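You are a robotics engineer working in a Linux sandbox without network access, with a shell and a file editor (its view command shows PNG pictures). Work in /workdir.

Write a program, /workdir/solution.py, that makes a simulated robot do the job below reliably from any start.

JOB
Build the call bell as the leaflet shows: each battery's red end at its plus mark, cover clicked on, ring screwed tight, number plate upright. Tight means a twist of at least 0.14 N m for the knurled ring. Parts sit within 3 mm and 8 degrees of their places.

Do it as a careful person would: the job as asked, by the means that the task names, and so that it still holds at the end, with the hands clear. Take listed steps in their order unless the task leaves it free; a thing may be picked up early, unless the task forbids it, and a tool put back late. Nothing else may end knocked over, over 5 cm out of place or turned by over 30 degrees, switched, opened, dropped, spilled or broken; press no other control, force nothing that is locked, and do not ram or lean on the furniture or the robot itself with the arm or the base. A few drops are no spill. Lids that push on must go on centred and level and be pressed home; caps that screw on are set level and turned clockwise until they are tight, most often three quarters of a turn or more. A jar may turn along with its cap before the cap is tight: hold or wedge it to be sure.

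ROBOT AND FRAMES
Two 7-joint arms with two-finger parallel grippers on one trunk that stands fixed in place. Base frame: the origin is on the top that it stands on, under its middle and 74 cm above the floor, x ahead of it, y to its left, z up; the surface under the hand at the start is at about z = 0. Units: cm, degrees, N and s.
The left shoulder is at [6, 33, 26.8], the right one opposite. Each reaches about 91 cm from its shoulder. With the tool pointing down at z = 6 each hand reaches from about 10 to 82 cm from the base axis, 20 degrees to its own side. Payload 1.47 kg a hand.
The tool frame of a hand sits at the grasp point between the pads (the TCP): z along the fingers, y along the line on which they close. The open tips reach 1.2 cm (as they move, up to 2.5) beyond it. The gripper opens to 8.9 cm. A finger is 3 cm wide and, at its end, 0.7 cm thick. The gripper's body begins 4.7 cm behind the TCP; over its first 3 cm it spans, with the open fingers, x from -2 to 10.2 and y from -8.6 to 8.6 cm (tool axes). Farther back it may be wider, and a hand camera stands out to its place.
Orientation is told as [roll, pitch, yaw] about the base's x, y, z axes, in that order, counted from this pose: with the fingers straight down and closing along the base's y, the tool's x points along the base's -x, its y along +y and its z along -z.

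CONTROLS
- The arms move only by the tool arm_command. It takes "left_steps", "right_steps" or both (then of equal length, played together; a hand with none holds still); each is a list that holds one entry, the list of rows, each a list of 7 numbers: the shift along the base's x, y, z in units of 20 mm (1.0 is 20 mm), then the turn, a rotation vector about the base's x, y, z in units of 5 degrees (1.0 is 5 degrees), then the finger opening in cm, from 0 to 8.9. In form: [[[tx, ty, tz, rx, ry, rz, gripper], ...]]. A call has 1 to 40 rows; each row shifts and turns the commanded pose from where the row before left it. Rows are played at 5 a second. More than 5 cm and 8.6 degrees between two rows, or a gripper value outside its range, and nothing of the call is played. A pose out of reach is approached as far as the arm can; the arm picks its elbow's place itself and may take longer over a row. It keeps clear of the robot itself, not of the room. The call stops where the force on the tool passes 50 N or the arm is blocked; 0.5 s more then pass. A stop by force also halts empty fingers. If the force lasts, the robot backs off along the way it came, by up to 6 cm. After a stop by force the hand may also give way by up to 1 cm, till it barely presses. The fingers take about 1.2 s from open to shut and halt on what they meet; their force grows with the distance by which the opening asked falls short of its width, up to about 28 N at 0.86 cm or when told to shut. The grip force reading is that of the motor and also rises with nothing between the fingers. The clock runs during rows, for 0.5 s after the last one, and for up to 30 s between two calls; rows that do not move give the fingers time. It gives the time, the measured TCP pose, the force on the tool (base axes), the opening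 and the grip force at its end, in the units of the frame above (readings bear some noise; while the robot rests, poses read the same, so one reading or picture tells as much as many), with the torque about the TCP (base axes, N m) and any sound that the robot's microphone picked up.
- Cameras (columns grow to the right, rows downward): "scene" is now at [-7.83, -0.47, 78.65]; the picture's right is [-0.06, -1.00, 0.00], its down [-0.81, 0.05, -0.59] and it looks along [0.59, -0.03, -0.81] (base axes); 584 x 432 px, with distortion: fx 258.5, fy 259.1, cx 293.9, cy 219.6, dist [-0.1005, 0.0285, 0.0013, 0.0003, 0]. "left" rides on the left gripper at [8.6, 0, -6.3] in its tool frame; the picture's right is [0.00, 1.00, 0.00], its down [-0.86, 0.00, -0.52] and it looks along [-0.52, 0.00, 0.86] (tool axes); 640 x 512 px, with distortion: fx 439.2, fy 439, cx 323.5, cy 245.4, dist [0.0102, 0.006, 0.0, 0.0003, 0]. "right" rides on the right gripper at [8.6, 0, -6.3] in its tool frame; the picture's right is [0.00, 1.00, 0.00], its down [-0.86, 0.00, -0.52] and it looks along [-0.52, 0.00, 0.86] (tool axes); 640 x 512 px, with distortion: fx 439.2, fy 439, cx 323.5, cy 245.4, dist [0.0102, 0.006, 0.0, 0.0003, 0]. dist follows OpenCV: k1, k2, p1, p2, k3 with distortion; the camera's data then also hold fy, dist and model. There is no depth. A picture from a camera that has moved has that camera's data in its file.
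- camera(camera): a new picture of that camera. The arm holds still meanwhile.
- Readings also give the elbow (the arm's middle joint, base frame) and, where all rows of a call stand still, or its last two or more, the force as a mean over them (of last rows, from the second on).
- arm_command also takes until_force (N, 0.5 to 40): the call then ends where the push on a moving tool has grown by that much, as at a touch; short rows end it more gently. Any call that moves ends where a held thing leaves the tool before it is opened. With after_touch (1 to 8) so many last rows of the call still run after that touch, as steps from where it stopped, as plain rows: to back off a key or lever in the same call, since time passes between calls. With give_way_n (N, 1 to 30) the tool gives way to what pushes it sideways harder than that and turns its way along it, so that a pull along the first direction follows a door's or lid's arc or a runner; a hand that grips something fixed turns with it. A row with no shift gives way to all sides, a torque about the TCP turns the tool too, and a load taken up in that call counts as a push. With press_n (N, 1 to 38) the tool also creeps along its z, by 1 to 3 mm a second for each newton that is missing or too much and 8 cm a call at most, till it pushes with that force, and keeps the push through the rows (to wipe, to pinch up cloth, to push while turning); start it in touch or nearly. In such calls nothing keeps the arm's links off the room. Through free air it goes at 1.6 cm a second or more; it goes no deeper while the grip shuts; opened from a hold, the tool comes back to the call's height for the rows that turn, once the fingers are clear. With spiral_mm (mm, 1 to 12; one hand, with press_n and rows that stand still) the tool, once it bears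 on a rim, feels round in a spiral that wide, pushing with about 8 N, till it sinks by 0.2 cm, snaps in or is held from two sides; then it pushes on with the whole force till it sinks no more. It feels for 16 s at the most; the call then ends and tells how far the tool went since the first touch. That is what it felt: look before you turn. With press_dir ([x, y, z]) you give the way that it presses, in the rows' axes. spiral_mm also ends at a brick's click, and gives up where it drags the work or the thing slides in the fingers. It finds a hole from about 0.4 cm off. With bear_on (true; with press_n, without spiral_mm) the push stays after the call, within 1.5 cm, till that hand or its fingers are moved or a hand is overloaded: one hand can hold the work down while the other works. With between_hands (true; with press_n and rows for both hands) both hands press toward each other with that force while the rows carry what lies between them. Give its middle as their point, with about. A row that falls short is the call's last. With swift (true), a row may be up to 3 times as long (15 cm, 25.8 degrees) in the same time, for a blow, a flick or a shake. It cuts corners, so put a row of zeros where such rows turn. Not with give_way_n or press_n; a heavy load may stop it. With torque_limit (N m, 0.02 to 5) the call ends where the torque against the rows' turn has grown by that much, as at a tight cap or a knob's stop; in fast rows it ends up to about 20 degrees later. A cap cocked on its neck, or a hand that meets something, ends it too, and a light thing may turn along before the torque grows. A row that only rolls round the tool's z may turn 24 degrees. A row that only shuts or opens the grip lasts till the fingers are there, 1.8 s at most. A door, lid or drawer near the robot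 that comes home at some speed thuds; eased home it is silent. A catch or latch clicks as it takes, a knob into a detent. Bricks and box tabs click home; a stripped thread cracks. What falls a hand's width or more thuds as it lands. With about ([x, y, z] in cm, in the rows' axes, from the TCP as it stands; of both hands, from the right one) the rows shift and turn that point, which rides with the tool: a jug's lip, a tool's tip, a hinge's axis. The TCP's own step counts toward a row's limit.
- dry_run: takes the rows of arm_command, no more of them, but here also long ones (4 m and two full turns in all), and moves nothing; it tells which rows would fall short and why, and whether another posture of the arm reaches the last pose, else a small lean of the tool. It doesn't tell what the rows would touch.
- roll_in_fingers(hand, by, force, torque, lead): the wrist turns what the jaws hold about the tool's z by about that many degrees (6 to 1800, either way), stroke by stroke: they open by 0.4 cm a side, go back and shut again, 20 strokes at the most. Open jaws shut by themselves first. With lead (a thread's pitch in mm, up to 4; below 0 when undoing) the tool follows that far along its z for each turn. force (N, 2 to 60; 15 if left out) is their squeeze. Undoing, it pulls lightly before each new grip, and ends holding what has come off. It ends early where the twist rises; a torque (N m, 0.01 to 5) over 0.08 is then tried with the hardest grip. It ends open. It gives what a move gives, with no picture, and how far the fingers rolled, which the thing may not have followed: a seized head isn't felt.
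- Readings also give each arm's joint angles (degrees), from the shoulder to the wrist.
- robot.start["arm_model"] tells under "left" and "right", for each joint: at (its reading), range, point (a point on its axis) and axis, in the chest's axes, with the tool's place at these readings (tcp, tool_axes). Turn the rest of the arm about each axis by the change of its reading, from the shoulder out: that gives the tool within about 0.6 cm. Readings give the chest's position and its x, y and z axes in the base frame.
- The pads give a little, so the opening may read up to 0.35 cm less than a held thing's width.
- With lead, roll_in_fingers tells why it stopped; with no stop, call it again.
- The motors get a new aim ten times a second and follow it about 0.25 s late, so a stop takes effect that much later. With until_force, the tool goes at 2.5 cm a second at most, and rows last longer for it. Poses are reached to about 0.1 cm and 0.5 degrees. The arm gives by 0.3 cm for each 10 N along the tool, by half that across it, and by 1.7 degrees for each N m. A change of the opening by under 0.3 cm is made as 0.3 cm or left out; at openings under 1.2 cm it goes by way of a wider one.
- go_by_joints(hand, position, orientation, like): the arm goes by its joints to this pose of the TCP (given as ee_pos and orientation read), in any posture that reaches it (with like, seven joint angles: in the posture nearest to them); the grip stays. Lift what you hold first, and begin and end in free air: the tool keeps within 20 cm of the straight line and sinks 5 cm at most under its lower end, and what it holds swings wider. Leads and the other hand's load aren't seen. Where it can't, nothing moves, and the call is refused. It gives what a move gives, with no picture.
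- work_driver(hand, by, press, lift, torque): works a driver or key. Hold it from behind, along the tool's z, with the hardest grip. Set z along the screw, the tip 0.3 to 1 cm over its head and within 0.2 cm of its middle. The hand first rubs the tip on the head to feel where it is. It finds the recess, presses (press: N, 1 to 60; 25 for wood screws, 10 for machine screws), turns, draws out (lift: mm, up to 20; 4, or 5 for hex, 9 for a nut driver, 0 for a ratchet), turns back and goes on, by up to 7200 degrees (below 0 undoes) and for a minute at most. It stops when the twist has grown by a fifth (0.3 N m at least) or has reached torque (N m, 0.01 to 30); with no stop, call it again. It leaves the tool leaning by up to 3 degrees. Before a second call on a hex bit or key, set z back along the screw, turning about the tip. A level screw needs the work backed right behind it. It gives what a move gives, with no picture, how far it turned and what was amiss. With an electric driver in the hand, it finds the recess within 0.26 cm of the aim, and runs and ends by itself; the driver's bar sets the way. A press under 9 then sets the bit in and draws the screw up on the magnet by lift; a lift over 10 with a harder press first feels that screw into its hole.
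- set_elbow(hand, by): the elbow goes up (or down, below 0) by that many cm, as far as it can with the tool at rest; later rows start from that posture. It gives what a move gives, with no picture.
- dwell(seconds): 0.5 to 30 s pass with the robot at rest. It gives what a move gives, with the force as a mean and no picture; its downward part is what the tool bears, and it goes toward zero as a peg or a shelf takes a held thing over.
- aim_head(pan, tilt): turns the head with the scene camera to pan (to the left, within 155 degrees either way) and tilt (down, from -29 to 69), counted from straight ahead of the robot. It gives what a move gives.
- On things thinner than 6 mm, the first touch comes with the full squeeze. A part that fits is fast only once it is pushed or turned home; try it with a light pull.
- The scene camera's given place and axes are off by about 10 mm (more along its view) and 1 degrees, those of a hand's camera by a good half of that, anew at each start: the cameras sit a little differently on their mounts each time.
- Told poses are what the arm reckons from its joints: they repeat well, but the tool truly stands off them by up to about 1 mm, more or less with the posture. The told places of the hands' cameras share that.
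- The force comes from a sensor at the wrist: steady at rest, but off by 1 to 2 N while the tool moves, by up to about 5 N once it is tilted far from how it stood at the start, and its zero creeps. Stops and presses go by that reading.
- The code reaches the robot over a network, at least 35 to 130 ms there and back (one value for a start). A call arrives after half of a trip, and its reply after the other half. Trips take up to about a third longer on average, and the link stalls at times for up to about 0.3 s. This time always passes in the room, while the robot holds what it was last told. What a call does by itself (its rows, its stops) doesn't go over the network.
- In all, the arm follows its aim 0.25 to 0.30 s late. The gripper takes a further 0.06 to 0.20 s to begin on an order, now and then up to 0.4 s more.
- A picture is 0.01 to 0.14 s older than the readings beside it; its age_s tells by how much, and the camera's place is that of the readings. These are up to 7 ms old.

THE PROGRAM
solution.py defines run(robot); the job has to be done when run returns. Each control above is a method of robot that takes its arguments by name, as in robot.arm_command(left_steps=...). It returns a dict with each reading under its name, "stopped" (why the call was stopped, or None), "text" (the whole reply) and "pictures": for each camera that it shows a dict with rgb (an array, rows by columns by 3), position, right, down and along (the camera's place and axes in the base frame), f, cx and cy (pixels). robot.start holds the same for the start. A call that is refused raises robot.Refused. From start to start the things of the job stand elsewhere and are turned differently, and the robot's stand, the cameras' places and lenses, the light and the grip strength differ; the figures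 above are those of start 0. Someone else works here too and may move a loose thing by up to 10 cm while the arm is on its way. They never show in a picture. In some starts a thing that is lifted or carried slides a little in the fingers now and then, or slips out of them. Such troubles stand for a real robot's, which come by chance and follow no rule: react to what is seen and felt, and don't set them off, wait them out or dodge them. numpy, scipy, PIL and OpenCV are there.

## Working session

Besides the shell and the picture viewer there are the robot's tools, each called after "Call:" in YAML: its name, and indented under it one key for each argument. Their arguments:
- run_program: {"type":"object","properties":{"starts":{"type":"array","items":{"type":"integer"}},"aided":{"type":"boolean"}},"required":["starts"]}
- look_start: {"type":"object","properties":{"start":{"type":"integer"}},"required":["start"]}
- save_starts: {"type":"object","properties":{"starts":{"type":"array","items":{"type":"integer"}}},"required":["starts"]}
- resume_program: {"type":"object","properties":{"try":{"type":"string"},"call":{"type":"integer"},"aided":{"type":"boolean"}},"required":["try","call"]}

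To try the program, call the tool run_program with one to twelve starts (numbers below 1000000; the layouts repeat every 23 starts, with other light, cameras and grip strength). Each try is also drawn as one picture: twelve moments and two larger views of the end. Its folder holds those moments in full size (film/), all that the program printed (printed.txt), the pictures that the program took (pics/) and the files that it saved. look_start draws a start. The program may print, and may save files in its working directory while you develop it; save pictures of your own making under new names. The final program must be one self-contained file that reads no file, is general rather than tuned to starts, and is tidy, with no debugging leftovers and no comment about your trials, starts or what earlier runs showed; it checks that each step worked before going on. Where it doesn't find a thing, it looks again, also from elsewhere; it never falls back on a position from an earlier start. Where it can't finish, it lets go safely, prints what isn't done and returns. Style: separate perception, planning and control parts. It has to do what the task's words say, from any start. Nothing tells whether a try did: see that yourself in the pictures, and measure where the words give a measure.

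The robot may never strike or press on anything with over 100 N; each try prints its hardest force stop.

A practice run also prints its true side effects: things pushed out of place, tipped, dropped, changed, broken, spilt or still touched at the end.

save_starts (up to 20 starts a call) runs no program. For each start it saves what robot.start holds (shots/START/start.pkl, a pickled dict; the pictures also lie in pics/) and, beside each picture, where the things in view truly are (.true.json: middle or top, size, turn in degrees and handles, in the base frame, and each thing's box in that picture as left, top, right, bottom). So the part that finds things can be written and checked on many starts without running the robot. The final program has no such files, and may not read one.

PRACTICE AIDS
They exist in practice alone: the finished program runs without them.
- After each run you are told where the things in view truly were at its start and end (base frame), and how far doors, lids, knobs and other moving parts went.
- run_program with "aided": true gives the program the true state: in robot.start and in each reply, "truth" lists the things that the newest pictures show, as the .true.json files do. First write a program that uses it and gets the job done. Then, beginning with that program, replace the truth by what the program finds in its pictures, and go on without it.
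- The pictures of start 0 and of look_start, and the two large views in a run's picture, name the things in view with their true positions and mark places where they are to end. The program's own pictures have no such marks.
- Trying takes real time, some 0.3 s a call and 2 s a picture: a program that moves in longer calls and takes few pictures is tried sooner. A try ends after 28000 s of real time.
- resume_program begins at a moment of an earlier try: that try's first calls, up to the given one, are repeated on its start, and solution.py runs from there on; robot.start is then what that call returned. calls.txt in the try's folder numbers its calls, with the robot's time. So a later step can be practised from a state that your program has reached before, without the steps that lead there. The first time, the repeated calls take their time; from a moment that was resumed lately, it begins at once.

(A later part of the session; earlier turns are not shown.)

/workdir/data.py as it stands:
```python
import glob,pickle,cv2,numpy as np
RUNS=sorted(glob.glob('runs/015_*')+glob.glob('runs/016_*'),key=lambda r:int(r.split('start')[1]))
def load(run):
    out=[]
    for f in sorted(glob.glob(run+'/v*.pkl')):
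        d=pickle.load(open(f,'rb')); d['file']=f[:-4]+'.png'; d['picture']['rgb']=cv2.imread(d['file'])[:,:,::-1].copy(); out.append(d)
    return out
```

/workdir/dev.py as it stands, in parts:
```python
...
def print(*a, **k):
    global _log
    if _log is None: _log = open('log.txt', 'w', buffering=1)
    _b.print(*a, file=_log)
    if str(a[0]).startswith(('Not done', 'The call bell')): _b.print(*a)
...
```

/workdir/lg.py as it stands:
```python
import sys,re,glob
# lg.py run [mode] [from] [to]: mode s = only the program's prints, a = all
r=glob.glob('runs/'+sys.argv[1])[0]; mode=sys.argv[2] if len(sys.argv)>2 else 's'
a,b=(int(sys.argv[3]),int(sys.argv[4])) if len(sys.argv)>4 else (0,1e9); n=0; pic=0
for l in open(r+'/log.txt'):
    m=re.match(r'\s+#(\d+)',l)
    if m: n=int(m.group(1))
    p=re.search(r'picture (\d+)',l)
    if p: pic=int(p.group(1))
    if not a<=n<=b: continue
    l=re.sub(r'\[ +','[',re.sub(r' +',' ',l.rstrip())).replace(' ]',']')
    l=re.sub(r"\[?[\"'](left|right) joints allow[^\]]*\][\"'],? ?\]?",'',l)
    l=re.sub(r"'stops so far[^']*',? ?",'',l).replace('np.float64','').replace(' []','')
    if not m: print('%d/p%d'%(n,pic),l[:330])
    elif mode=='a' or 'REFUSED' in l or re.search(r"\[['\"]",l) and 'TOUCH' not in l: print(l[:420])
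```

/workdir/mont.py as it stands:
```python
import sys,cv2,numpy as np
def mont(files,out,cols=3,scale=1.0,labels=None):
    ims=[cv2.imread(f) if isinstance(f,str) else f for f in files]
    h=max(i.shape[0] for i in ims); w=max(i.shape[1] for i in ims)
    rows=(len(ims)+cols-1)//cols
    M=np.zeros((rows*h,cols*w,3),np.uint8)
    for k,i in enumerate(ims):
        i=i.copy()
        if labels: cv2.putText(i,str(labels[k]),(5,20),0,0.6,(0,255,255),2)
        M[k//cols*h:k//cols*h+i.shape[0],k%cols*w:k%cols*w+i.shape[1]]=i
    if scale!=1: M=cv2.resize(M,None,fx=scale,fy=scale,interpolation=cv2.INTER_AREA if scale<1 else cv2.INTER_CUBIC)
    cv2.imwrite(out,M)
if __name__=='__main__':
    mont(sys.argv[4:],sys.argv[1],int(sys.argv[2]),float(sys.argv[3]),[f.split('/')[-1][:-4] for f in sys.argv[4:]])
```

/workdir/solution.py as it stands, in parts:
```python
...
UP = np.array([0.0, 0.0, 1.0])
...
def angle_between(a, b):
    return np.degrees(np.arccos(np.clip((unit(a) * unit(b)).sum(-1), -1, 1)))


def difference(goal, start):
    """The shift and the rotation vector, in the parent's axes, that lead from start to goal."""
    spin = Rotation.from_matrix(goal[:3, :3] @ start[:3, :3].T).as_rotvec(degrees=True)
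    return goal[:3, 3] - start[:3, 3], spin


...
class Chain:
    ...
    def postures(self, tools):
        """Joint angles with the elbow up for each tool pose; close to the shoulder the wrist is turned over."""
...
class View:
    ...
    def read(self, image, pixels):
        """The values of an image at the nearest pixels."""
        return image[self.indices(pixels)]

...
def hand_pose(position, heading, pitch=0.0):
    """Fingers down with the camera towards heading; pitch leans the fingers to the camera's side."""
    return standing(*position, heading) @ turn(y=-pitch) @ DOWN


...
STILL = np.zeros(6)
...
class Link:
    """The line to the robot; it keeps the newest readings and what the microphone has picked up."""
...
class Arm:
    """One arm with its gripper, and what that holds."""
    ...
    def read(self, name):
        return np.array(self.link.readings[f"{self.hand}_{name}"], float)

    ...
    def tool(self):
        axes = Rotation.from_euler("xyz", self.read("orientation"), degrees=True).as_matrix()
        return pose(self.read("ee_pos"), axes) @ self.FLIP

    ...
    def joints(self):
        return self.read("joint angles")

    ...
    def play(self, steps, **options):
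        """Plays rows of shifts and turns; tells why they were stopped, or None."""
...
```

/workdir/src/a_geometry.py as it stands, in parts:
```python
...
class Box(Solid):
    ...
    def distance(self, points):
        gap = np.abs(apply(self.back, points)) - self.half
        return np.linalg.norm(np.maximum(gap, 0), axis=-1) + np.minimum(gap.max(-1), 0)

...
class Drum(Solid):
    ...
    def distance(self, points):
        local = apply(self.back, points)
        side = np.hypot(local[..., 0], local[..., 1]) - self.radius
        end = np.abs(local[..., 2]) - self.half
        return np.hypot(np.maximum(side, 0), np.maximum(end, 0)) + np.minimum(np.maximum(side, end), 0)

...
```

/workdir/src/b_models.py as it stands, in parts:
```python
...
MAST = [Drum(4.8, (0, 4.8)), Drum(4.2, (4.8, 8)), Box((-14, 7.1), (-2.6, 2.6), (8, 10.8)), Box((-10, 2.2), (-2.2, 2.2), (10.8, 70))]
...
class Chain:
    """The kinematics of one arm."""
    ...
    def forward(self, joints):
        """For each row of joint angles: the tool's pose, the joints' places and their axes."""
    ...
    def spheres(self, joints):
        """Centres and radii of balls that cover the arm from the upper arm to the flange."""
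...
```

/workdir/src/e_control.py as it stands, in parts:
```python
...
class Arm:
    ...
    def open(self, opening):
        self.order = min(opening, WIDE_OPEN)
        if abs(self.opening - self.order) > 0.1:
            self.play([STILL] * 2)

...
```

View /workdir/v/a.png

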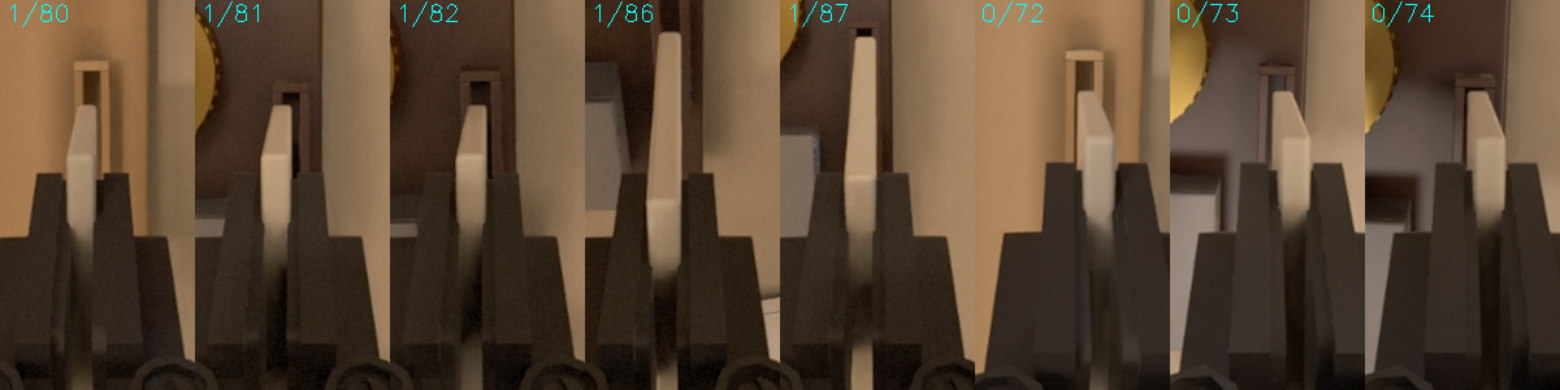

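```bash
cd /workdir && f(){ python lg.py $1 a $2 $3 | cut -c1-${4:-190} | grep -v "picture\|refit\|board \["; echo; }; f 019_start10 52 66; f 019_start2 184 194; f 019_start0 286 291; f 019_start6 286 290;  grep -h "^   stroke" runs/019_start*/log.txt | cut -c1-34 | tr '\n' ';' | sed 's/ *stroke//g'
```

```text
 #52 t113 cpu0.5 go l [44.2, 9.77, 13.77] [-0.1, 15.0, -165.0] F [-0.4, -0.3, -0.4] Mz 0.01 w 1.96 q [37, -2, -2, 139, -20, 36, 66] dq 1
 #54 t115 cpu0.3 go l [45.39, 13.07, 13.69] [-0.3, -13.1, -60.0] F [-0.5, -0.6, 0.2] Mz 0.02 w 1.96 q [29, -4, -5, 141, 14, 33, 134] dq 5
55/p18 locate battery [46.88 10.51 2.58] yaw 177.2 tilt 0.6 [0.77 0.81]
55/p18  misfit 0.04 0.18 1.0
 #56 t117 cpu0.7 ar l [45.38, 13.05, 13.67] [-0.2, -13.0, -60.2] F [-0.4, -0.6, 0.0] Mz 0.02 w 0.0
 #57 t118 cpu0.0 go l [46.92, 10.58, 8.81] [0.2, 0.1, -60.1] F [0.0, -0.2, 0.1] Mz 0.0 w 0.0 q [32, 11, -3, 128, 1, 40, 148] dq 3
 #58 t120 cpu0.0 ar l [46.78, 10.56, 7.01] [0.1, 0.0, -60.1] F [0.0, -0.1, 0.3] Mz 0.01 w 0.0 {'until_force': 12}
 #59 t121 cpu0.0 ar l [46.79, 10.47, 7.04] [-0.3, 0.1, -59.6] F [0.0, -0.3, 0.1] Mz 0.01 w 0.0 {'until_force': 12}
 #60 t122 cpu0.0 ar l [46.91, 10.57, 7.0] [0.2, 0.0, -60.1] F [-0.1, -0.1, 0.1] Mz 0.01 w 0.0 {'until_force': 12}
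 #61 t126 cpu0.0 ar l [46.93, 10.61, 5.64] [-0.1, -0.4, -60.1] F [0.1, -0.3, 0.9] Mz 0.01 w 0.0 {'until_force': 4.5} ['stopped in row 15 (left hand): TOUCHt']
61/p18  touch 0.14
 #62 t127 cpu0.0 ar l [46.98, 10.6, 5.51] [-0.2, -0.2, -60.2] F [-0.1, 0.0, 0.8] Mz 0.02 w 0.0 {'press_n': 30, 'press_dir': [0.0, 0.0, -1.0]} ['stopped in row 4 (left hand): the force on the
 #63 t128 cpu0.0 ar l [47.02, 10.59, 5.51] [-0.2, -0.2, -60.2] F [0.9, 0.1, 1.6] Mz 0.01 w 0.0
63/p18  pressed 0.01
 #64 t130 cpu0.0 ar l [46.84, 10.6, 8.48] [0.3, -0.4, -60.1] F [0.0, -0.2, 0.1] Mz 0.01 w 0.0
 #65 t132 cpu0.0 ar l [46.85, 10.57, 8.47] [0.3, -0.4, -60.1] F [-0.1, -0.3, 0.0] Mz 0.01 w 5.0
 #66 t133 cpu0.5 go l [46.72, 10.88, 14.18] [0.0, -0.2, -60.1] F [-0.1, 0.1, -0.3] Mz 0.0 w 5.0 q [32, 5, -3, 126, 1, 49, 148] dq 3

 #184 t350 cpu0.1 go l [30.79, 4.11, 18.95] [41.2, 26.6, 172.2] F [-0.4, -0.3, 0.1] Mz 0.04 w 5.37 q [50, -32, 1, 165, 88, 15, -48] dq 1
 #185 t353 cpu0.0 go l [14.19, 21.78, 9.69] [-9.6, 2.5, 154.9] F [-0.2, -0.3, 0.3] Mz -0.01 w 5.37 q [73, -17, 0, 161, 168, -42, -122] dq 1
186/p49  check module 0.89 [0.06 0.03 0. 0.04 0.02 0.99]
 #187 t355 cpu0.0 ar l [14.65, 22.21, 6.47] [-10.0, 2.1, 156.0] F [0.0, -0.4, 0.4] Mz 0.01 w 5.37 {'until_force': 12}
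 #188 t358 cpu0.0 ar l [15.92, 22.05, 4.09] [-9.7, 2.3, 156.0] F [-0.4, -0.3, 0.4] Mz -0.01 w 5.37 {'until_force': 5}
 #189 t359 cpu0.0 ar l [15.92, 22.06, 4.09] [-9.7, 2.3, 156.0] F [-0.4, -0.1, 0.7] Mz 0.0 w 3.89
 #190 t361 cpu0.0 ar l [14.64, 22.3, 6.52] [-9.7, 2.3, 156.0] F [0.0, -0.3, 0.0] Mz 0.0 w 3.89
 #191 t362 cpu0.0 ar l [14.4, 21.98, 8.04] [-9.7, 2.3, 156.0] F [-0.4, -0.2, 0.0] Mz -0.01 w 3.89
192/p50  load module [0.47 0.86 0.87 0.4] change [0.02 -0.02 -0.08 0.27 0.74 0.51] score 0.76
192/p50  placing 0.8
 #193 t364 cpu0.6 go l [16.69, 20.37, 10.91] [-9.6, 2.3, 156.0] F [-0.3, -0.4, 0.2] Mz -0.01 w 3.89 q [71, -14, -4, 156, 166, -44, -126] dq 3
 #194 go_by_joints REFUSED it found no way there; nothing moved [32.89 -1.24 16.21] [56.68 -12.78 0.32 151.87 95.33 8.45 -43.69]
194/p50 module: there is no clear way for the left arm
194/p50  placing 0.8

 #286 t535 cpu0.2 ar l [56.29, 2.28, 6.64] [-0.1, -0.4, -83.7] F [-0.4, -0.2, 0.1] Mz -0.01 w 6.51 {'until_force': 12}
 #287 t537 cpu0.0 ar l [56.31, 2.33, 4.67] [0.5, 0.2, -84.2] F [-0.3, -0.1, 0.3] Mz 0.0 w 6.51 {'until_force': 5}
 #288 t538 cpu0.0 ar l [56.3, 2.33, 4.68] [0.4, 0.2, -84.2] F [-0.4, -0.2, 0.6] Mz 0.0 w 5.61
 #289 t542 cpu0.0 ar l [56.34, 2.31, 4.63] [0.4, 0.5, -170.4] F [0.0, 0.1, 0.8] Mz -0.14 w 5.61 {'press_n': 8, 'torque_limit': 0.24} ['stopped in row 15 (left hand): the torque grew by the a
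 #290 t544 cpu0.0 ar l [56.33, 2.25, 4.61] [0.5, 0.4, -170.4] F [-0.2, -2.1, -0.4] Mz -0.02 w 6.48
 #291 t545 cpu0.0 ar l [56.33, 2.28, 8.61] [0.4, 0.5, -170.4] F [-0.4, -0.3, -0.2] Mz -0.01 w 6.51
291/p68  stroke 210 840 twist -0.14 stopped in row 15 (left hand): the torque grew by the amount asked; the commanded pose is now the measured one

 #286 t473 cpu0.0 ar l [52.26, 12.48, 4.61] [0.1, -0.1, -113.8] F [-0.1, -0.4, -0.7] Mz -0.01 w 6.52 {'until_force': 5}
 #287 t474 cpu0.0 ar l [52.16, 12.53, 4.66] [-0.1, 0.1, -113.8] F [-3.1, -0.1, 0.4] Mz 0.0 w 5.6
 #288 t478 cpu0.0 ar l [52.21, 12.46, 4.56] [0.1, 0.0, 160.6] F [-0.6, -0.2, -0.4] Mz -0.21 w 5.6 {'press_n': 8, 'torque_limit': 0.24} ['stopped in row 15 (left hand): the torque grew by the
 #289 t480 cpu0.0 ar l [52.21, 12.46, 4.55] [0.1, 0.0, 161.1] F [0.0, -0.5, -0.7] Mz 0.0 w 6.52
 #290 t481 cpu0.0 ar l [52.24, 12.45, 8.56] [0.1, 0.0, 161.1] F [-0.3, -0.5, -0.6] Mz -0.01 w 6.52
290/p68  stroke 210 840 twist -0.21 stopped in row 15 (left hand): the torque grew by the amount asked; the commanded pose is now the measured one

 210 210 twist 0.05 None; 210 420 twist 0.03 None; 210 630 twist 0.01 None; 210 840 twist -0.14 stop; 210 210 twist 0.03 None; 210 420 twist 0.03 None; 210 630 twist 0.04 None; 210 840 twist -0.23 stop; 180 180 twist 0.01 None; 180 360 twist 0.02 None; 180 540 twist 0.03 None; 180 720 twist -0.25 stop; 210 210 twist 0.03 None; 210 420 twist 0.03 None; 210 630 twist 0.02 None; 210 840 twist -0.23 stop; 210 210 twist 0.03 None; 210 420 twist 0.03 None; 210 630 twist 0.02 None; 210 840 twist -0.21 stop;
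```

```bash
cd /workdir && f(){ python lg.py $1 a $2 $3 | cut -c1-${4:-190} | grep -v "picture\|refit\|board \["; echo; }; f 019_start14 47 58 170; f 019_start14 104 124 170
```

```text
 #47 t94 cpu1.0 ar r [25.07, 29.58, 14.79] [0.1, -12.9, -75.1] F [-0.1, -0.1, -0.1] Mz 0.0 w 2.28
 #48 t98 cpu0.3 go r [18.39, 13.54, 21.81] [-0.1, -25.0, 132.3] F [-0.3, 0.3, -0.3] Mz 0.0 w 2.28 q [63, -4, 4, 127, 31, 50, 96] dq 0
 #49 t99 cpu0.0 go r [7.65, 19.07, 9.76] [0.2, -24.9, 132.5] F [-0.3, 0.2, -0.4] Mz 0.01 w 2.28 q [77, 13, 8, 129, 40, 26, 97] dq 1
50/p18  check battery 0.74 [0.05 0.01 0. -0.08 -0.07 0.21]
 #51 t101 cpu0.0 ar r [6.85, 20.2, 6.86] [0.0, -25.0, 132.5] F [0.0, 0.1, -0.3] Mz 0.0 w 2.28 {'until_force': 12}
 #52 t102 cpu0.0 ar r [6.84, 20.17, 6.85] [0.0, -25.0, 133.0] F [-0.3, 0.1, -0.3] Mz -0.02 w 2.28 {'until_force': 12}
 #53 t105 cpu0.0 ar r [6.8, 20.14, 4.07] [0.0, -25.0, 132.9] F [-0.4, 0.1, -0.1] Mz -0.01 w 2.28 {'until_force': 5}
 #54 t106 cpu0.0 ar r [6.79, 20.15, 4.08] [-0.4, -24.7, 133.2] F [-0.1, 0.3, -0.2] Mz 0.0 w 0.0
 #55 t108 cpu0.0 ar r [6.8, 20.15, 4.08] [-0.4, -24.7, 133.2] F [-0.1, 0.2, -0.2] Mz 0.0 w 2.28
 #56 t110 cpu0.0 ar r [6.85, 20.07, 6.9] [0.0, -25.0, 132.4] F [0.0, 0.5, -0.4] Mz 0.01 w 2.28
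56/p18 battery: the fingers did not close on it
 #57 t111 cpu0.5 go r [8.78, 18.13, 12.98] [-0.4, -13.0, 135.0] F [-0.3, 0.2, -0.3] Mz 0.0 w 2.28 q [83, 10, 1, 124, 16, 38, 117] dq 0

 #104 t196 cpu0.2 go r [32.35, 28.27, 13.71] [-0.1, -12.8, 165.0] F [-0.1, 0.0, -0.4] Mz 0.0 w 4.96 q [62, 48, 1, 62, 12, 73, 74] dq 0
105/p28 locate battery [29.5 29.04 2.36] yaw -23.9 tilt 0.5 [0.81 0.73]
105/p28  misfit 0.06 -0.04 1.0
 #106 go_by_joints REFUSED it found no way there; nothing moved [9.12 15.1 18.32] [79.99 8.77 1.24 113.5 13.07 63.65 59.77]
 #107 go_by_joints REFUSED it found no way there; nothing moved [9.37 13.19 18.32] [79.14 3.17 1.19 121.1 14.94 58.84 72.19]
 #108 t199 cpu1.2 go r [34.95, 22.46, 20.13] [-0.3, -12.7, 165.2] F [-0.3, 0.4, -0.2] Mz 0.0 w 4.96 q [58, 36, 0, 72, 12, 76, 70] dq 0
 #109 t203 cpu0.0 go r [6.81, 10.29, 11.81] [-0.1, 31.0, -29.9] F [0.1, 0.1, -0.3] Mz 0.0 w 4.96 q [70, 0, 9, 141, 50, 40, -111] dq 6
 #111 go_by_joints REFUSED it found no way there; nothing moved [9.12 15.1 18.32] [79.99 8.77 1.24 113.5 13.07 63.65 59.77]
 #112 t208 cpu0.4 go r [9.37, 13.18, 18.32] [0.1, -13.0, 179.8] F [-0.2, 0.0, -0.5] Mz 0.0 w 4.96 q [70, 3, 11, 121, 14, 59, 73] dq 9
113/p30 locate battery [1.99 13.19 1.7] yaw 86.2 tilt 0.0 [0.82 0.81]
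113/p30  misfit 29.60 -0.70 69.0
113/p30 plans [('right', (15.6), 4.8), ('left', (17.4), 2.7), ('left', (17.7), 2.0), ('left', (17.7), 3.2)]
 #114 t213 cpu3.2 ar r [9.38, 13.17, 18.3] [0.1, -13.0, 179.8] F [-0.1, 0.1, -0.5] Mz 0.01 w 5.76
 #115 t218 cpu0.1 go r [4.13, 13.05, 9.33] [-0.1, 35.1, -4.0] F [0.1, 0.2, -0.3] Mz 0.02 w 5.76 q [70, 15, 9, 126, 42, 53, -128] dq 5
116/p31  check battery 0.95 [0. -0.01 -0. -0. 0. 0.01]
 #117 t220 cpu0.0 ar r [2.35, 13.17, 6.67] [-0.1, 35.1, -3.5] F [-0.2, 0.0, -0.5] Mz 0.0 w 5.76 {'until_force': 12}
 #118 t223 cpu0.0 ar r [2.32, 13.17, 3.9] [0.0, 34.8, -3.8] F [-0.2, -0.2, -0.2] Mz -0.02 w 5.76 {'until_force': 5}
 #119 t225 cpu0.0 ar r [2.33, 13.18, 3.92] [0.0, 34.8, -3.8] F [-0.2, 0.0, 0.0] Mz 0.0 w 5.0
 #120 t226 cpu0.0 ar r [2.43, 13.16, 6.66] [0.0, 34.8, -3.8] F [-0.1, 0.2, -0.6] Mz 0.01 w 5.0
 #121 t228 cpu0.0 ar r [3.25, 13.04, 8.04] [0.0, 35.3, -3.9] F [-0.2, 0.2, -0.5] Mz 0.01 w 5.0
122/p32  load battery [1.09 0.99 0.99 0.99] change [0.01 -0.03 0.01 0.1 -0. -0.13] score 0.83
122/p32  placing inf
 #123 t230 cpu1.0 go r [5.5, 12.83, 11.38] [0.0, 35.2, -3.9] F [-0.2, 0.1, -0.6] Mz 0.01 w 5.0 q [70, 12, 6, 125, 41, 57, -127] dq 0
 #124 go_by_joints REFUSED it found no way there; nothing moved [35. 19.04 15.62] [76.28 31.57 -4.43 90.26 -35.34 67.68 113.86]
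124/p32 battery: there is no clear way for the right arm
124/p32  placing inf
```

```bash
cd /workdir && cat > t4.py <<'E'
from lab import *
import re
rows=[]
for r in sorted(glob.glob('runs/019_*')):
    st=pickle.load(open(r+'/start.pkl','rb')); ch={h[0]:Chain(st,h) for h in('left','right')}; q={h[0]:np.array(st[h+'_joint angles']) for h in('left','right')}; seen=set()
    for l in open(r+'/log.txt'):
        m=re.search(r'#(\d+) .* go (.) .* q (\[.*?\]) dq (\d+)',l); ok=True
        if m: h=m.group(2); g=np.array(eval(m.group(3)),float); dq=int(m.group(4))
        elif 'REFUSED' in l:
            m=re.search(r'#(\d+) .*\[(.*)\] \[(.*)\]',l); g=np.array(m.group(3).split(),float); p=np.array(m.group(2).split(),float); ok=False; dq=0
            h=min('lr',key=lambda h:np.linalg.norm(ch[h].forward(g)[0][0][:3,3]-p))
            if tuple(g.round()) in seen: continue
            seen.add(tuple(g.round()))
        else: continue
        path=np.linspace(q[h],g,25); c,rad=ch[h].spheres(path); gap=np.min([s.distance(c) for s in MAST],0)-rad
        pl=ch[h].forward(path)[0][:,:3,3]; swing=np.linalg.norm(pl-np.linspace(pl[0],pl[-1],25),axis=1).max()
        if not ok or gap.min()<7 or dq>8: print(r[9:],m.group(1),h,'ok ' if ok else 'REF','gap from %.1f min %.1f end %.1f'%(gap[0].min(),gap.min(),gap[-1].min()),'sph',gap.min(0).argmin(),'dq',dq,'sw %.0f'%swing,q[h].astype(int).tolist(),g.astype(int).tolist())
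        if ok: q[h]=g
E
python t4.py | sed 's/, /,/g' | cut -c1-150 | awk '/REF/ || NR%3==0' | head -60
```

```text
start0 413 r REF gap from 9.5 min 8.5 end 24.9 sph 1 dq 0 sw 7 [-62,-31,-2,114,-1,97,27] [8,-80,-4,141,14,93,-34]
start0 417 l ok  gap from 9.4 min 7.2 end 13.4 sph 1 dq 45 sw 6 [-60,-32,-3,114,-1,97,27] [-23,-74,-3,134,33,128,-95]
start0 499 r ok  gap from 9.7 min 9.7 end 21.3 sph 1 dq 177 sw 39 [-60,-31,-3,114,-1,97,28] [-3,-50,-4,125,-159,-84,131]
start0 519 r ok  gap from 5.6 min 5.6 end 16.6 sph 9 dq 1 sw 7 [72,-44,2,124,1,88,-2] [43,15,1,115,0,35,-1]
start0 715 r ok  gap from 22.7 min 6.1 end 6.1 sph 9 dq 2 sw 11 [15,18,1,68,0,73,1] [72,-43,1,124,1,88,-2]
start10 90 r REF gap from 16.9 min 3.1 end 3.1 sph 5 dq 0 sw 4 [43,46,1,61,2,85,13] [78,20,0,114,2,39,162]
start10 91 r REF gap from 16.9 min 2.9 end 2.9 sph 4 dq 0 sw 4 [43,46,1,61,2,85,13] [80,25,0,105,-1,51,164]
start10 102 r ok  gap from 3.9 min 3.9 end 18.6 sph 5 dq 1 sw 4 [76,19,2,117,1,39,-17] [39,58,4,54,15,87,-139]
start10 136 r ok  gap from 9.8 min 4.4 end 4.4 sph 8 dq 5 sw 0 [65,-1,0,136,15,52,55] [69,-2,6,144,0,39,32]
start14 28 l ok  gap from 6.7 min 3.0 end 3.0 sph 9 dq 1 sw 0 [78,-54,-1,172,3,73,16] [93,-52,1,172,-2,73,-11]
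start14 34 r REF gap from 13.6 min 7.5 end 7.5 sph 5 dq 0 sw 1 [46,3,12,97,4,66,-18] [70,15,0,100,1,48,-5]
start14 37 r REF gap from 8.0 min 4.1 end 4.1 sph 4 dq 0 sw 0 [70,16,-1,99,7,50,-25] [78,25,-1,101,-14,47,-108]
start14 44 r REF gap from 3.1 min 1.9 end 1.9 sph 2 dq 0 sw 0 [75,57,-4,46,-2,91,162] [77,50,0,53,-8,85,-41]
start14 49 r ok  gap from 8.8 min 0.3 end 0.3 sph 7 dq 1 sw 1 [63,-4,4,127,31,50,96] [77,13,8,129,40,26,97]
start14 59 r REF gap from 0.5 min 0.5 end 5.5 sph 7 dq 0 sw 0 [83,10,1,124,16,38,117] [73,4,1,119,17,53,-85]
start14 60 r ok  gap from 0.5 min 0.5 end 9.3 sph 7 dq 1 sw 1 [83,10,1,124,16,38,117] [65,4,2,109,16,70,-104]
start14 61 r REF gap from 9.3 min 2.2 end 2.2 sph 5 dq 0 sw 1 [65,4,2,109,16,70,-104] [79,16,1,114,19,49,-96]
start14 62 r REF gap from 9.3 min 2.0 end 2.0 sph 5 dq 0 sw 1 [65,4,2,109,16,70,-104] [80,16,1,114,16,49,85]
start14 63 r ok  gap from 9.3 min 2.5 end 2.5 sph 8 dq 6 sw 4 [65,4,2,109,16,70,-104] [70,-2,9,141,52,26,-86]
start14 75 r ok  gap from 3.2 min 3.2 end 4.5 sph 7 dq 1 sw 0 [70,8,9,135,43,28,-91] [71,6,5,135,42,32,-92]
start14 91 r ok  gap from 5.3 min 5.3 end 5.5 sph 2 dq 1 sw 0 [71,44,-2,68,2,68,-96] [70,45,-1,66,1,69,9]
start14 104 r ok  gap from 5.9 min 5.9 end 8.7 sph 2 dq 0 sw 0 [69,44,0,67,0,69,9] [62,48,1,62,12,73,74]
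start14 106 r REF gap from 8.7 min 2.1 end 2.1 sph 6 dq 0 sw 3 [62,48,1,62,12,73,74] [79,8,1,113,13,63,59]
start14 107 r REF gap from 8.7 min 2.5 end 2.5 sph 7 dq 0 sw 3 [62,48,1,62,12,73,74] [79,3,1,121,14,58,72]
start14 109 r ok  gap from 10.7 min 2.6 end 2.6 sph 8 dq 6 sw 6 [58,36,0,72,12,76,70] [70,0,9,141,50,40,-111]
start14 123 r ok  gap from 4.1 min 4.1 end 5.2 sph 6 dq 0 sw 0 [70,15,9,126,42,53,-128] [70,12,6,125,41,57,-127]
start14 124 r REF gap from 5.2 min 5.2 end 5.4 sph 6 dq 0 sw 4 [70,12,6,125,41,57,-127] [76,31,-4,90,-35,67,113]
start2 21 l ok  gap from 13.2 min 0.7 end 0.7 sph 7 dq 6 sw 4 [56,-63,3,170,7,60,160] [79,9,5,126,-19,72,154]
start2 30 r ok  gap from 11.7 min 2.3 end 2.3 sph 9 dq 0 sw 8 [38,-49,0,146,-92,-22,92] [81,-48,1,166,-27,40,54]
start2 38 r ok  gap from 6.5 min 2.2 end 2.2 sph 7 dq 18 sw 0 [69,8,4,124,-6,63,166] [62,0,18,130,-13,58,-47]
start2 59 l ok  gap from 5.4 min 5.4 end 6.8 sph 2 dq 0 sw 0 [69,50,3,67,21,75,58] [66,45,4,74,21,73,56]
start2 74 l ok  gap from 8.0 min 1.5 end 1.5 sph 8 dq 4 sw 0 [59,-4,9,136,3,61,6] [76,-11,4,144,-12,55,-47]
start2 86 l ok  gap from 6.3 min 2.8 end 2.8 sph 9 dq 0 sw 0 [70,-20,1,152,0,47,-34] [77,-29,-1,157,-16,47,-108]
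start2 90 l ok  gap from 5.8 min 2.1 end 2.1 sph 7 dq 3 sw 1 [71,-30,0,151,-14,51,-117] [77,0,3,135,0,44,-115]
start2 104 l ok  gap from 6.6 min 6.6 end 8.6 sph 8 dq 2 sw 0 [68,1,3,145,46,33,-107] [64,0,3,143,42,36,-106]
start2 131 l ok  gap from 4.8 min 4.2 end 4.2 sph 8 dq 0 sw 0 [75,-10,-1,153,-1,36,-31] [74,-16,1,149,0,47,-31]
start2 163 l ok  gap from 5.8 min 5.7 end 5.7 sph 8 dq 1 sw 0 [71,-11,1,155,0,35,35] [71,-18,1,150,0,48,26]
start2 175 l ok  gap from 5.8 min 5.8 end 5.8 sph 8 dq 0 sw 0 [73,-12,-1,154,0,37,87] [71,-19,1,151,0,47,86]
start2 193 l ok  gap from 6.3 min 6.3 end 8.2 sph 8 dq 3 sw 0 [73,-17,0,161,168,-42,-122] [71,-14,-4,156,166,-44,-126]
start2 194 l REF gap from 8.2 min 8.2 end 12.7 sph 8 dq 0 sw 6 [71,-14,-4,156,166,-44,-126] [56,-12,0,151,95,8,-43]
start2 195 l REF gap from 8.2 min 8.2 end 12.6 sph 8 dq 0 sw 6 [71,-14,-4,156,166,-44,-126] [58,-12,-1,151,94,8,-42]
start2 197 l REF gap from 8.2 min 8.2 end 10.6 sph 8 dq 0 sw 9 [71,-14,-4,156,166,-44,-126] [65,2,-1,133,81,15,-66]
```

```bash
cd /workdir && cat > e3.py <<'E'
def run(robot):
    robot.start['arm_model']=MODEL
    link=Link(robot); a=Arm(link,'left'); a.order=0.0; q0=a.joints; g=np.array([56.68,-12.78,0.32,151.87,95.33,8.45,-43.69]); far=2*g-q0
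    print(a.chain.limits.tolist())
    def go(q,tag):
        try: a.go(q); print(tag,'ok',np.round(q).tolist(),a.joints.round().tolist(),a.tool[:3,3].round()); return True
        except NoWay as e: print(tag,'REF',np.round(q).tolist(),a.chain.forward(q)[0][0][:3,3].round(),'tilt %.0f'%angle_between(a.chain.forward(q)[0][0][:3,2],-UP))
    for s in (.15,.3,.4,.65,.8):
        go(q0+s*(far-q0)+[0,-10,0,-10,0,0,0],'s%.2f'%s)
    def rows(q):
        q1=a.joints; n=int(np.abs(q-q1).max()/4)+1; T=a.chain.forward(np.linspace(q1,q,n+1))[0]
        r=a.play([np.r_[difference(y,x)] for x,y in zip(T,T[1:])]+[STILL]); print('rows',np.round(q).tolist(),a.joints.round().tolist(),(a.tool[:3,3]-T[-1][:3,3]).round(1),r,[l[:150] for l in link.readings['text'].split('\n') if 'short' in l])
    for p,h in (((30,20,25),0),((30,20,25),-100),((14,-8,20),-60),((12,-18,16),-60),((30,0,22),30),((40,45,25),60),((19,60,42),90)):
        rows(a.chain.postures(hand_pose(p,h)[None])[0][0])
E
python - <<'E'
import pickle,glob
st=pickle.load(open('/workdir/runs/019_start2/start.pkl','rb'))
open('/workdir/solution.py','w').write(''.join(open(f).read() for f in sorted(glob.glob('/workdir/src/*.py')))+'\nMODEL=%r\n'%st['arm_model']+open('/workdir/e3.py').read())
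E
sed -n 190,195p runs/019_start2/calls.txt | cut -c1-120
```

```text
190 360.9 s arm_command
191 362.2 s arm_command
192 362.3 s camera
193 363.9 s go_by_joints
194 373.7 s arm_command
195 375.2 s arm_command
```

Call:
resume_program:
  try: "019_start2"
  call: 193
  aided: true

```text
start 2: the program ran to its end; ended at 400 s after 12 calls; force stops 0; side effects: bell radio is still touched; picture: runs/020_start2/film.png
truly, at the start (base frame, cm): call bell foot middle [19.9, 3.1, 1.4], turned -128.0 degrees; bell battery middle [13.6, -8.9, 0.7], turned 132.0 degrees; bell battery middle [17.3, -29.0, 0.7], turned 85.0 degrees; radio module middle [17.0, 22.0, 1.8], turned 7.0 degrees; bell button middle [35.3, 14.5, 1.6], turned -131.0 degrees; table number plate middle [35.0, 23.6, 4.0], turned -95.0 degrees; battery cover middle [27.0, -20.9, 2.1], turned 38.0 degrees; knurled ring middle [25.3, 29.9, 2.1], turned 39.0 degrees; call bell leaflet middle [52.4, 7.5, 13.3], turned -100.0 degrees; bell parts board middle [27.5, 24.3, 1.0], turned -95.0 degrees; battery board middle [26.4, -15.8, 0.9], turned -96.0 degrees
truly, at the end (base frame, cm): call bell foot middle [19.6, 3.0, 1.4], turned -128.0 degrees; radio module middle [19.1, 61.0, 39.7], turned 124.0 degrees; bell button middle [35.3, 14.5, 1.6], turned -131.0 degrees; table number plate middle [35.0, 23.6, 4.0], turned -95.0 degrees; battery cover middle [16.4, 0.9, 2.5], turned 52.0 degrees; knurled ring middle [25.3, 29.9, 2.1], turned 39.0 degrees
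[[-175.0, 175.0], [-116.0, 118.0], [-175.0, 175.0], [-3.0, 181.0], [-175.0, 175.0], [-95.0, 178.0], [-175.0, 175.0]]
s0.15 ok [67.0, -23.0, -2.0, 144.0, 145.0, -28.0, -101.0] [69.0, -24.0, -4.0, 144.0, 144.0, -29.0, -100.0] [30.  7. 22.]
s0.30 ok [62.0, -23.0, -1.0, 143.0, 124.0, -13.0, -77.0] [62.0, -23.0, -0.0, 144.0, 122.0, -12.0, -74.0] [36.  1. 28.]
s0.40 ok [60.0, -23.0, -0.0, 143.0, 110.0, -2.0, -60.0] [58.0, -23.0, 1.0, 143.0, 110.0, -1.0, -60.0] [37. -3. 31.]
s0.65 ok [52.0, -22.0, 1.0, 141.0, 74.0, 24.0, -19.0] [51.0, -22.0, 2.0, 141.0, 74.0, 25.0, -19.0] [33. -9. 34.]
s0.80 ok [48.0, -22.0, 3.0, 140.0, 53.0, 40.0, 6.0] [46.0, -22.0, 5.0, 140.0, 54.0, 41.0, 5.0] [29. -8. 30.]
rows [28.0, -41.0, -0.0, 148.0, 0.0, 73.0, 28.0] [22.0, -41.0, 6.0, 148.0, 4.0, 73.0, 25.0] [-0.   0.1 -0. ] None []
rows [28.0, -41.0, -0.0, 148.0, 0.0, 73.0, -72.0] [46.0, -42.0, -14.0, 148.0, -10.0, 74.0, -61.0] [ 0.  0. -0.] None []
rows [79.0, -8.0, -0.0, 131.0, -0.0, 57.0, 19.0] [55.0, -9.0, 23.0, 130.0, 4.0, 58.0, 15.0] [ 0.  -0.   0.1] None []
rows [83.0, 12.0, -0.0, 113.0, -0.0, 54.0, 23.0] [56.0, 5.0, 25.0, 120.0, -0.0, 55.0, 22.0] [0.7 3.4 2.1] None ['left hand out of reach, approached as far as the arm can: row 6 (row 6: the arm would meet the other arm; short by 1.1 cm and 0.0 degrees)']
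rows [54.0, -11.0, -0.0, 130.0, -0.0, 61.0, 84.0] [40.0, -11.0, 13.0, 130.0, 3.0, 62.0, 82.0] [-0.1  0.   0. ] None []
rows [-19.0, -22.0, -0.0, 135.0, -0.0, 67.0, 41.0] [11.0, -25.0, -26.0, 135.0, -12.0, 68.0, 51.0] [-0.1 -0.1 -0.1] None []
rows [-64.0, -31.0, -0.0, 114.0, 0.0, 97.0, 26.0] [-9.0, -40.0, -32.0, 112.0, -20.0, 103.0, 51.0] [0.1 0.  0. ] None []
```

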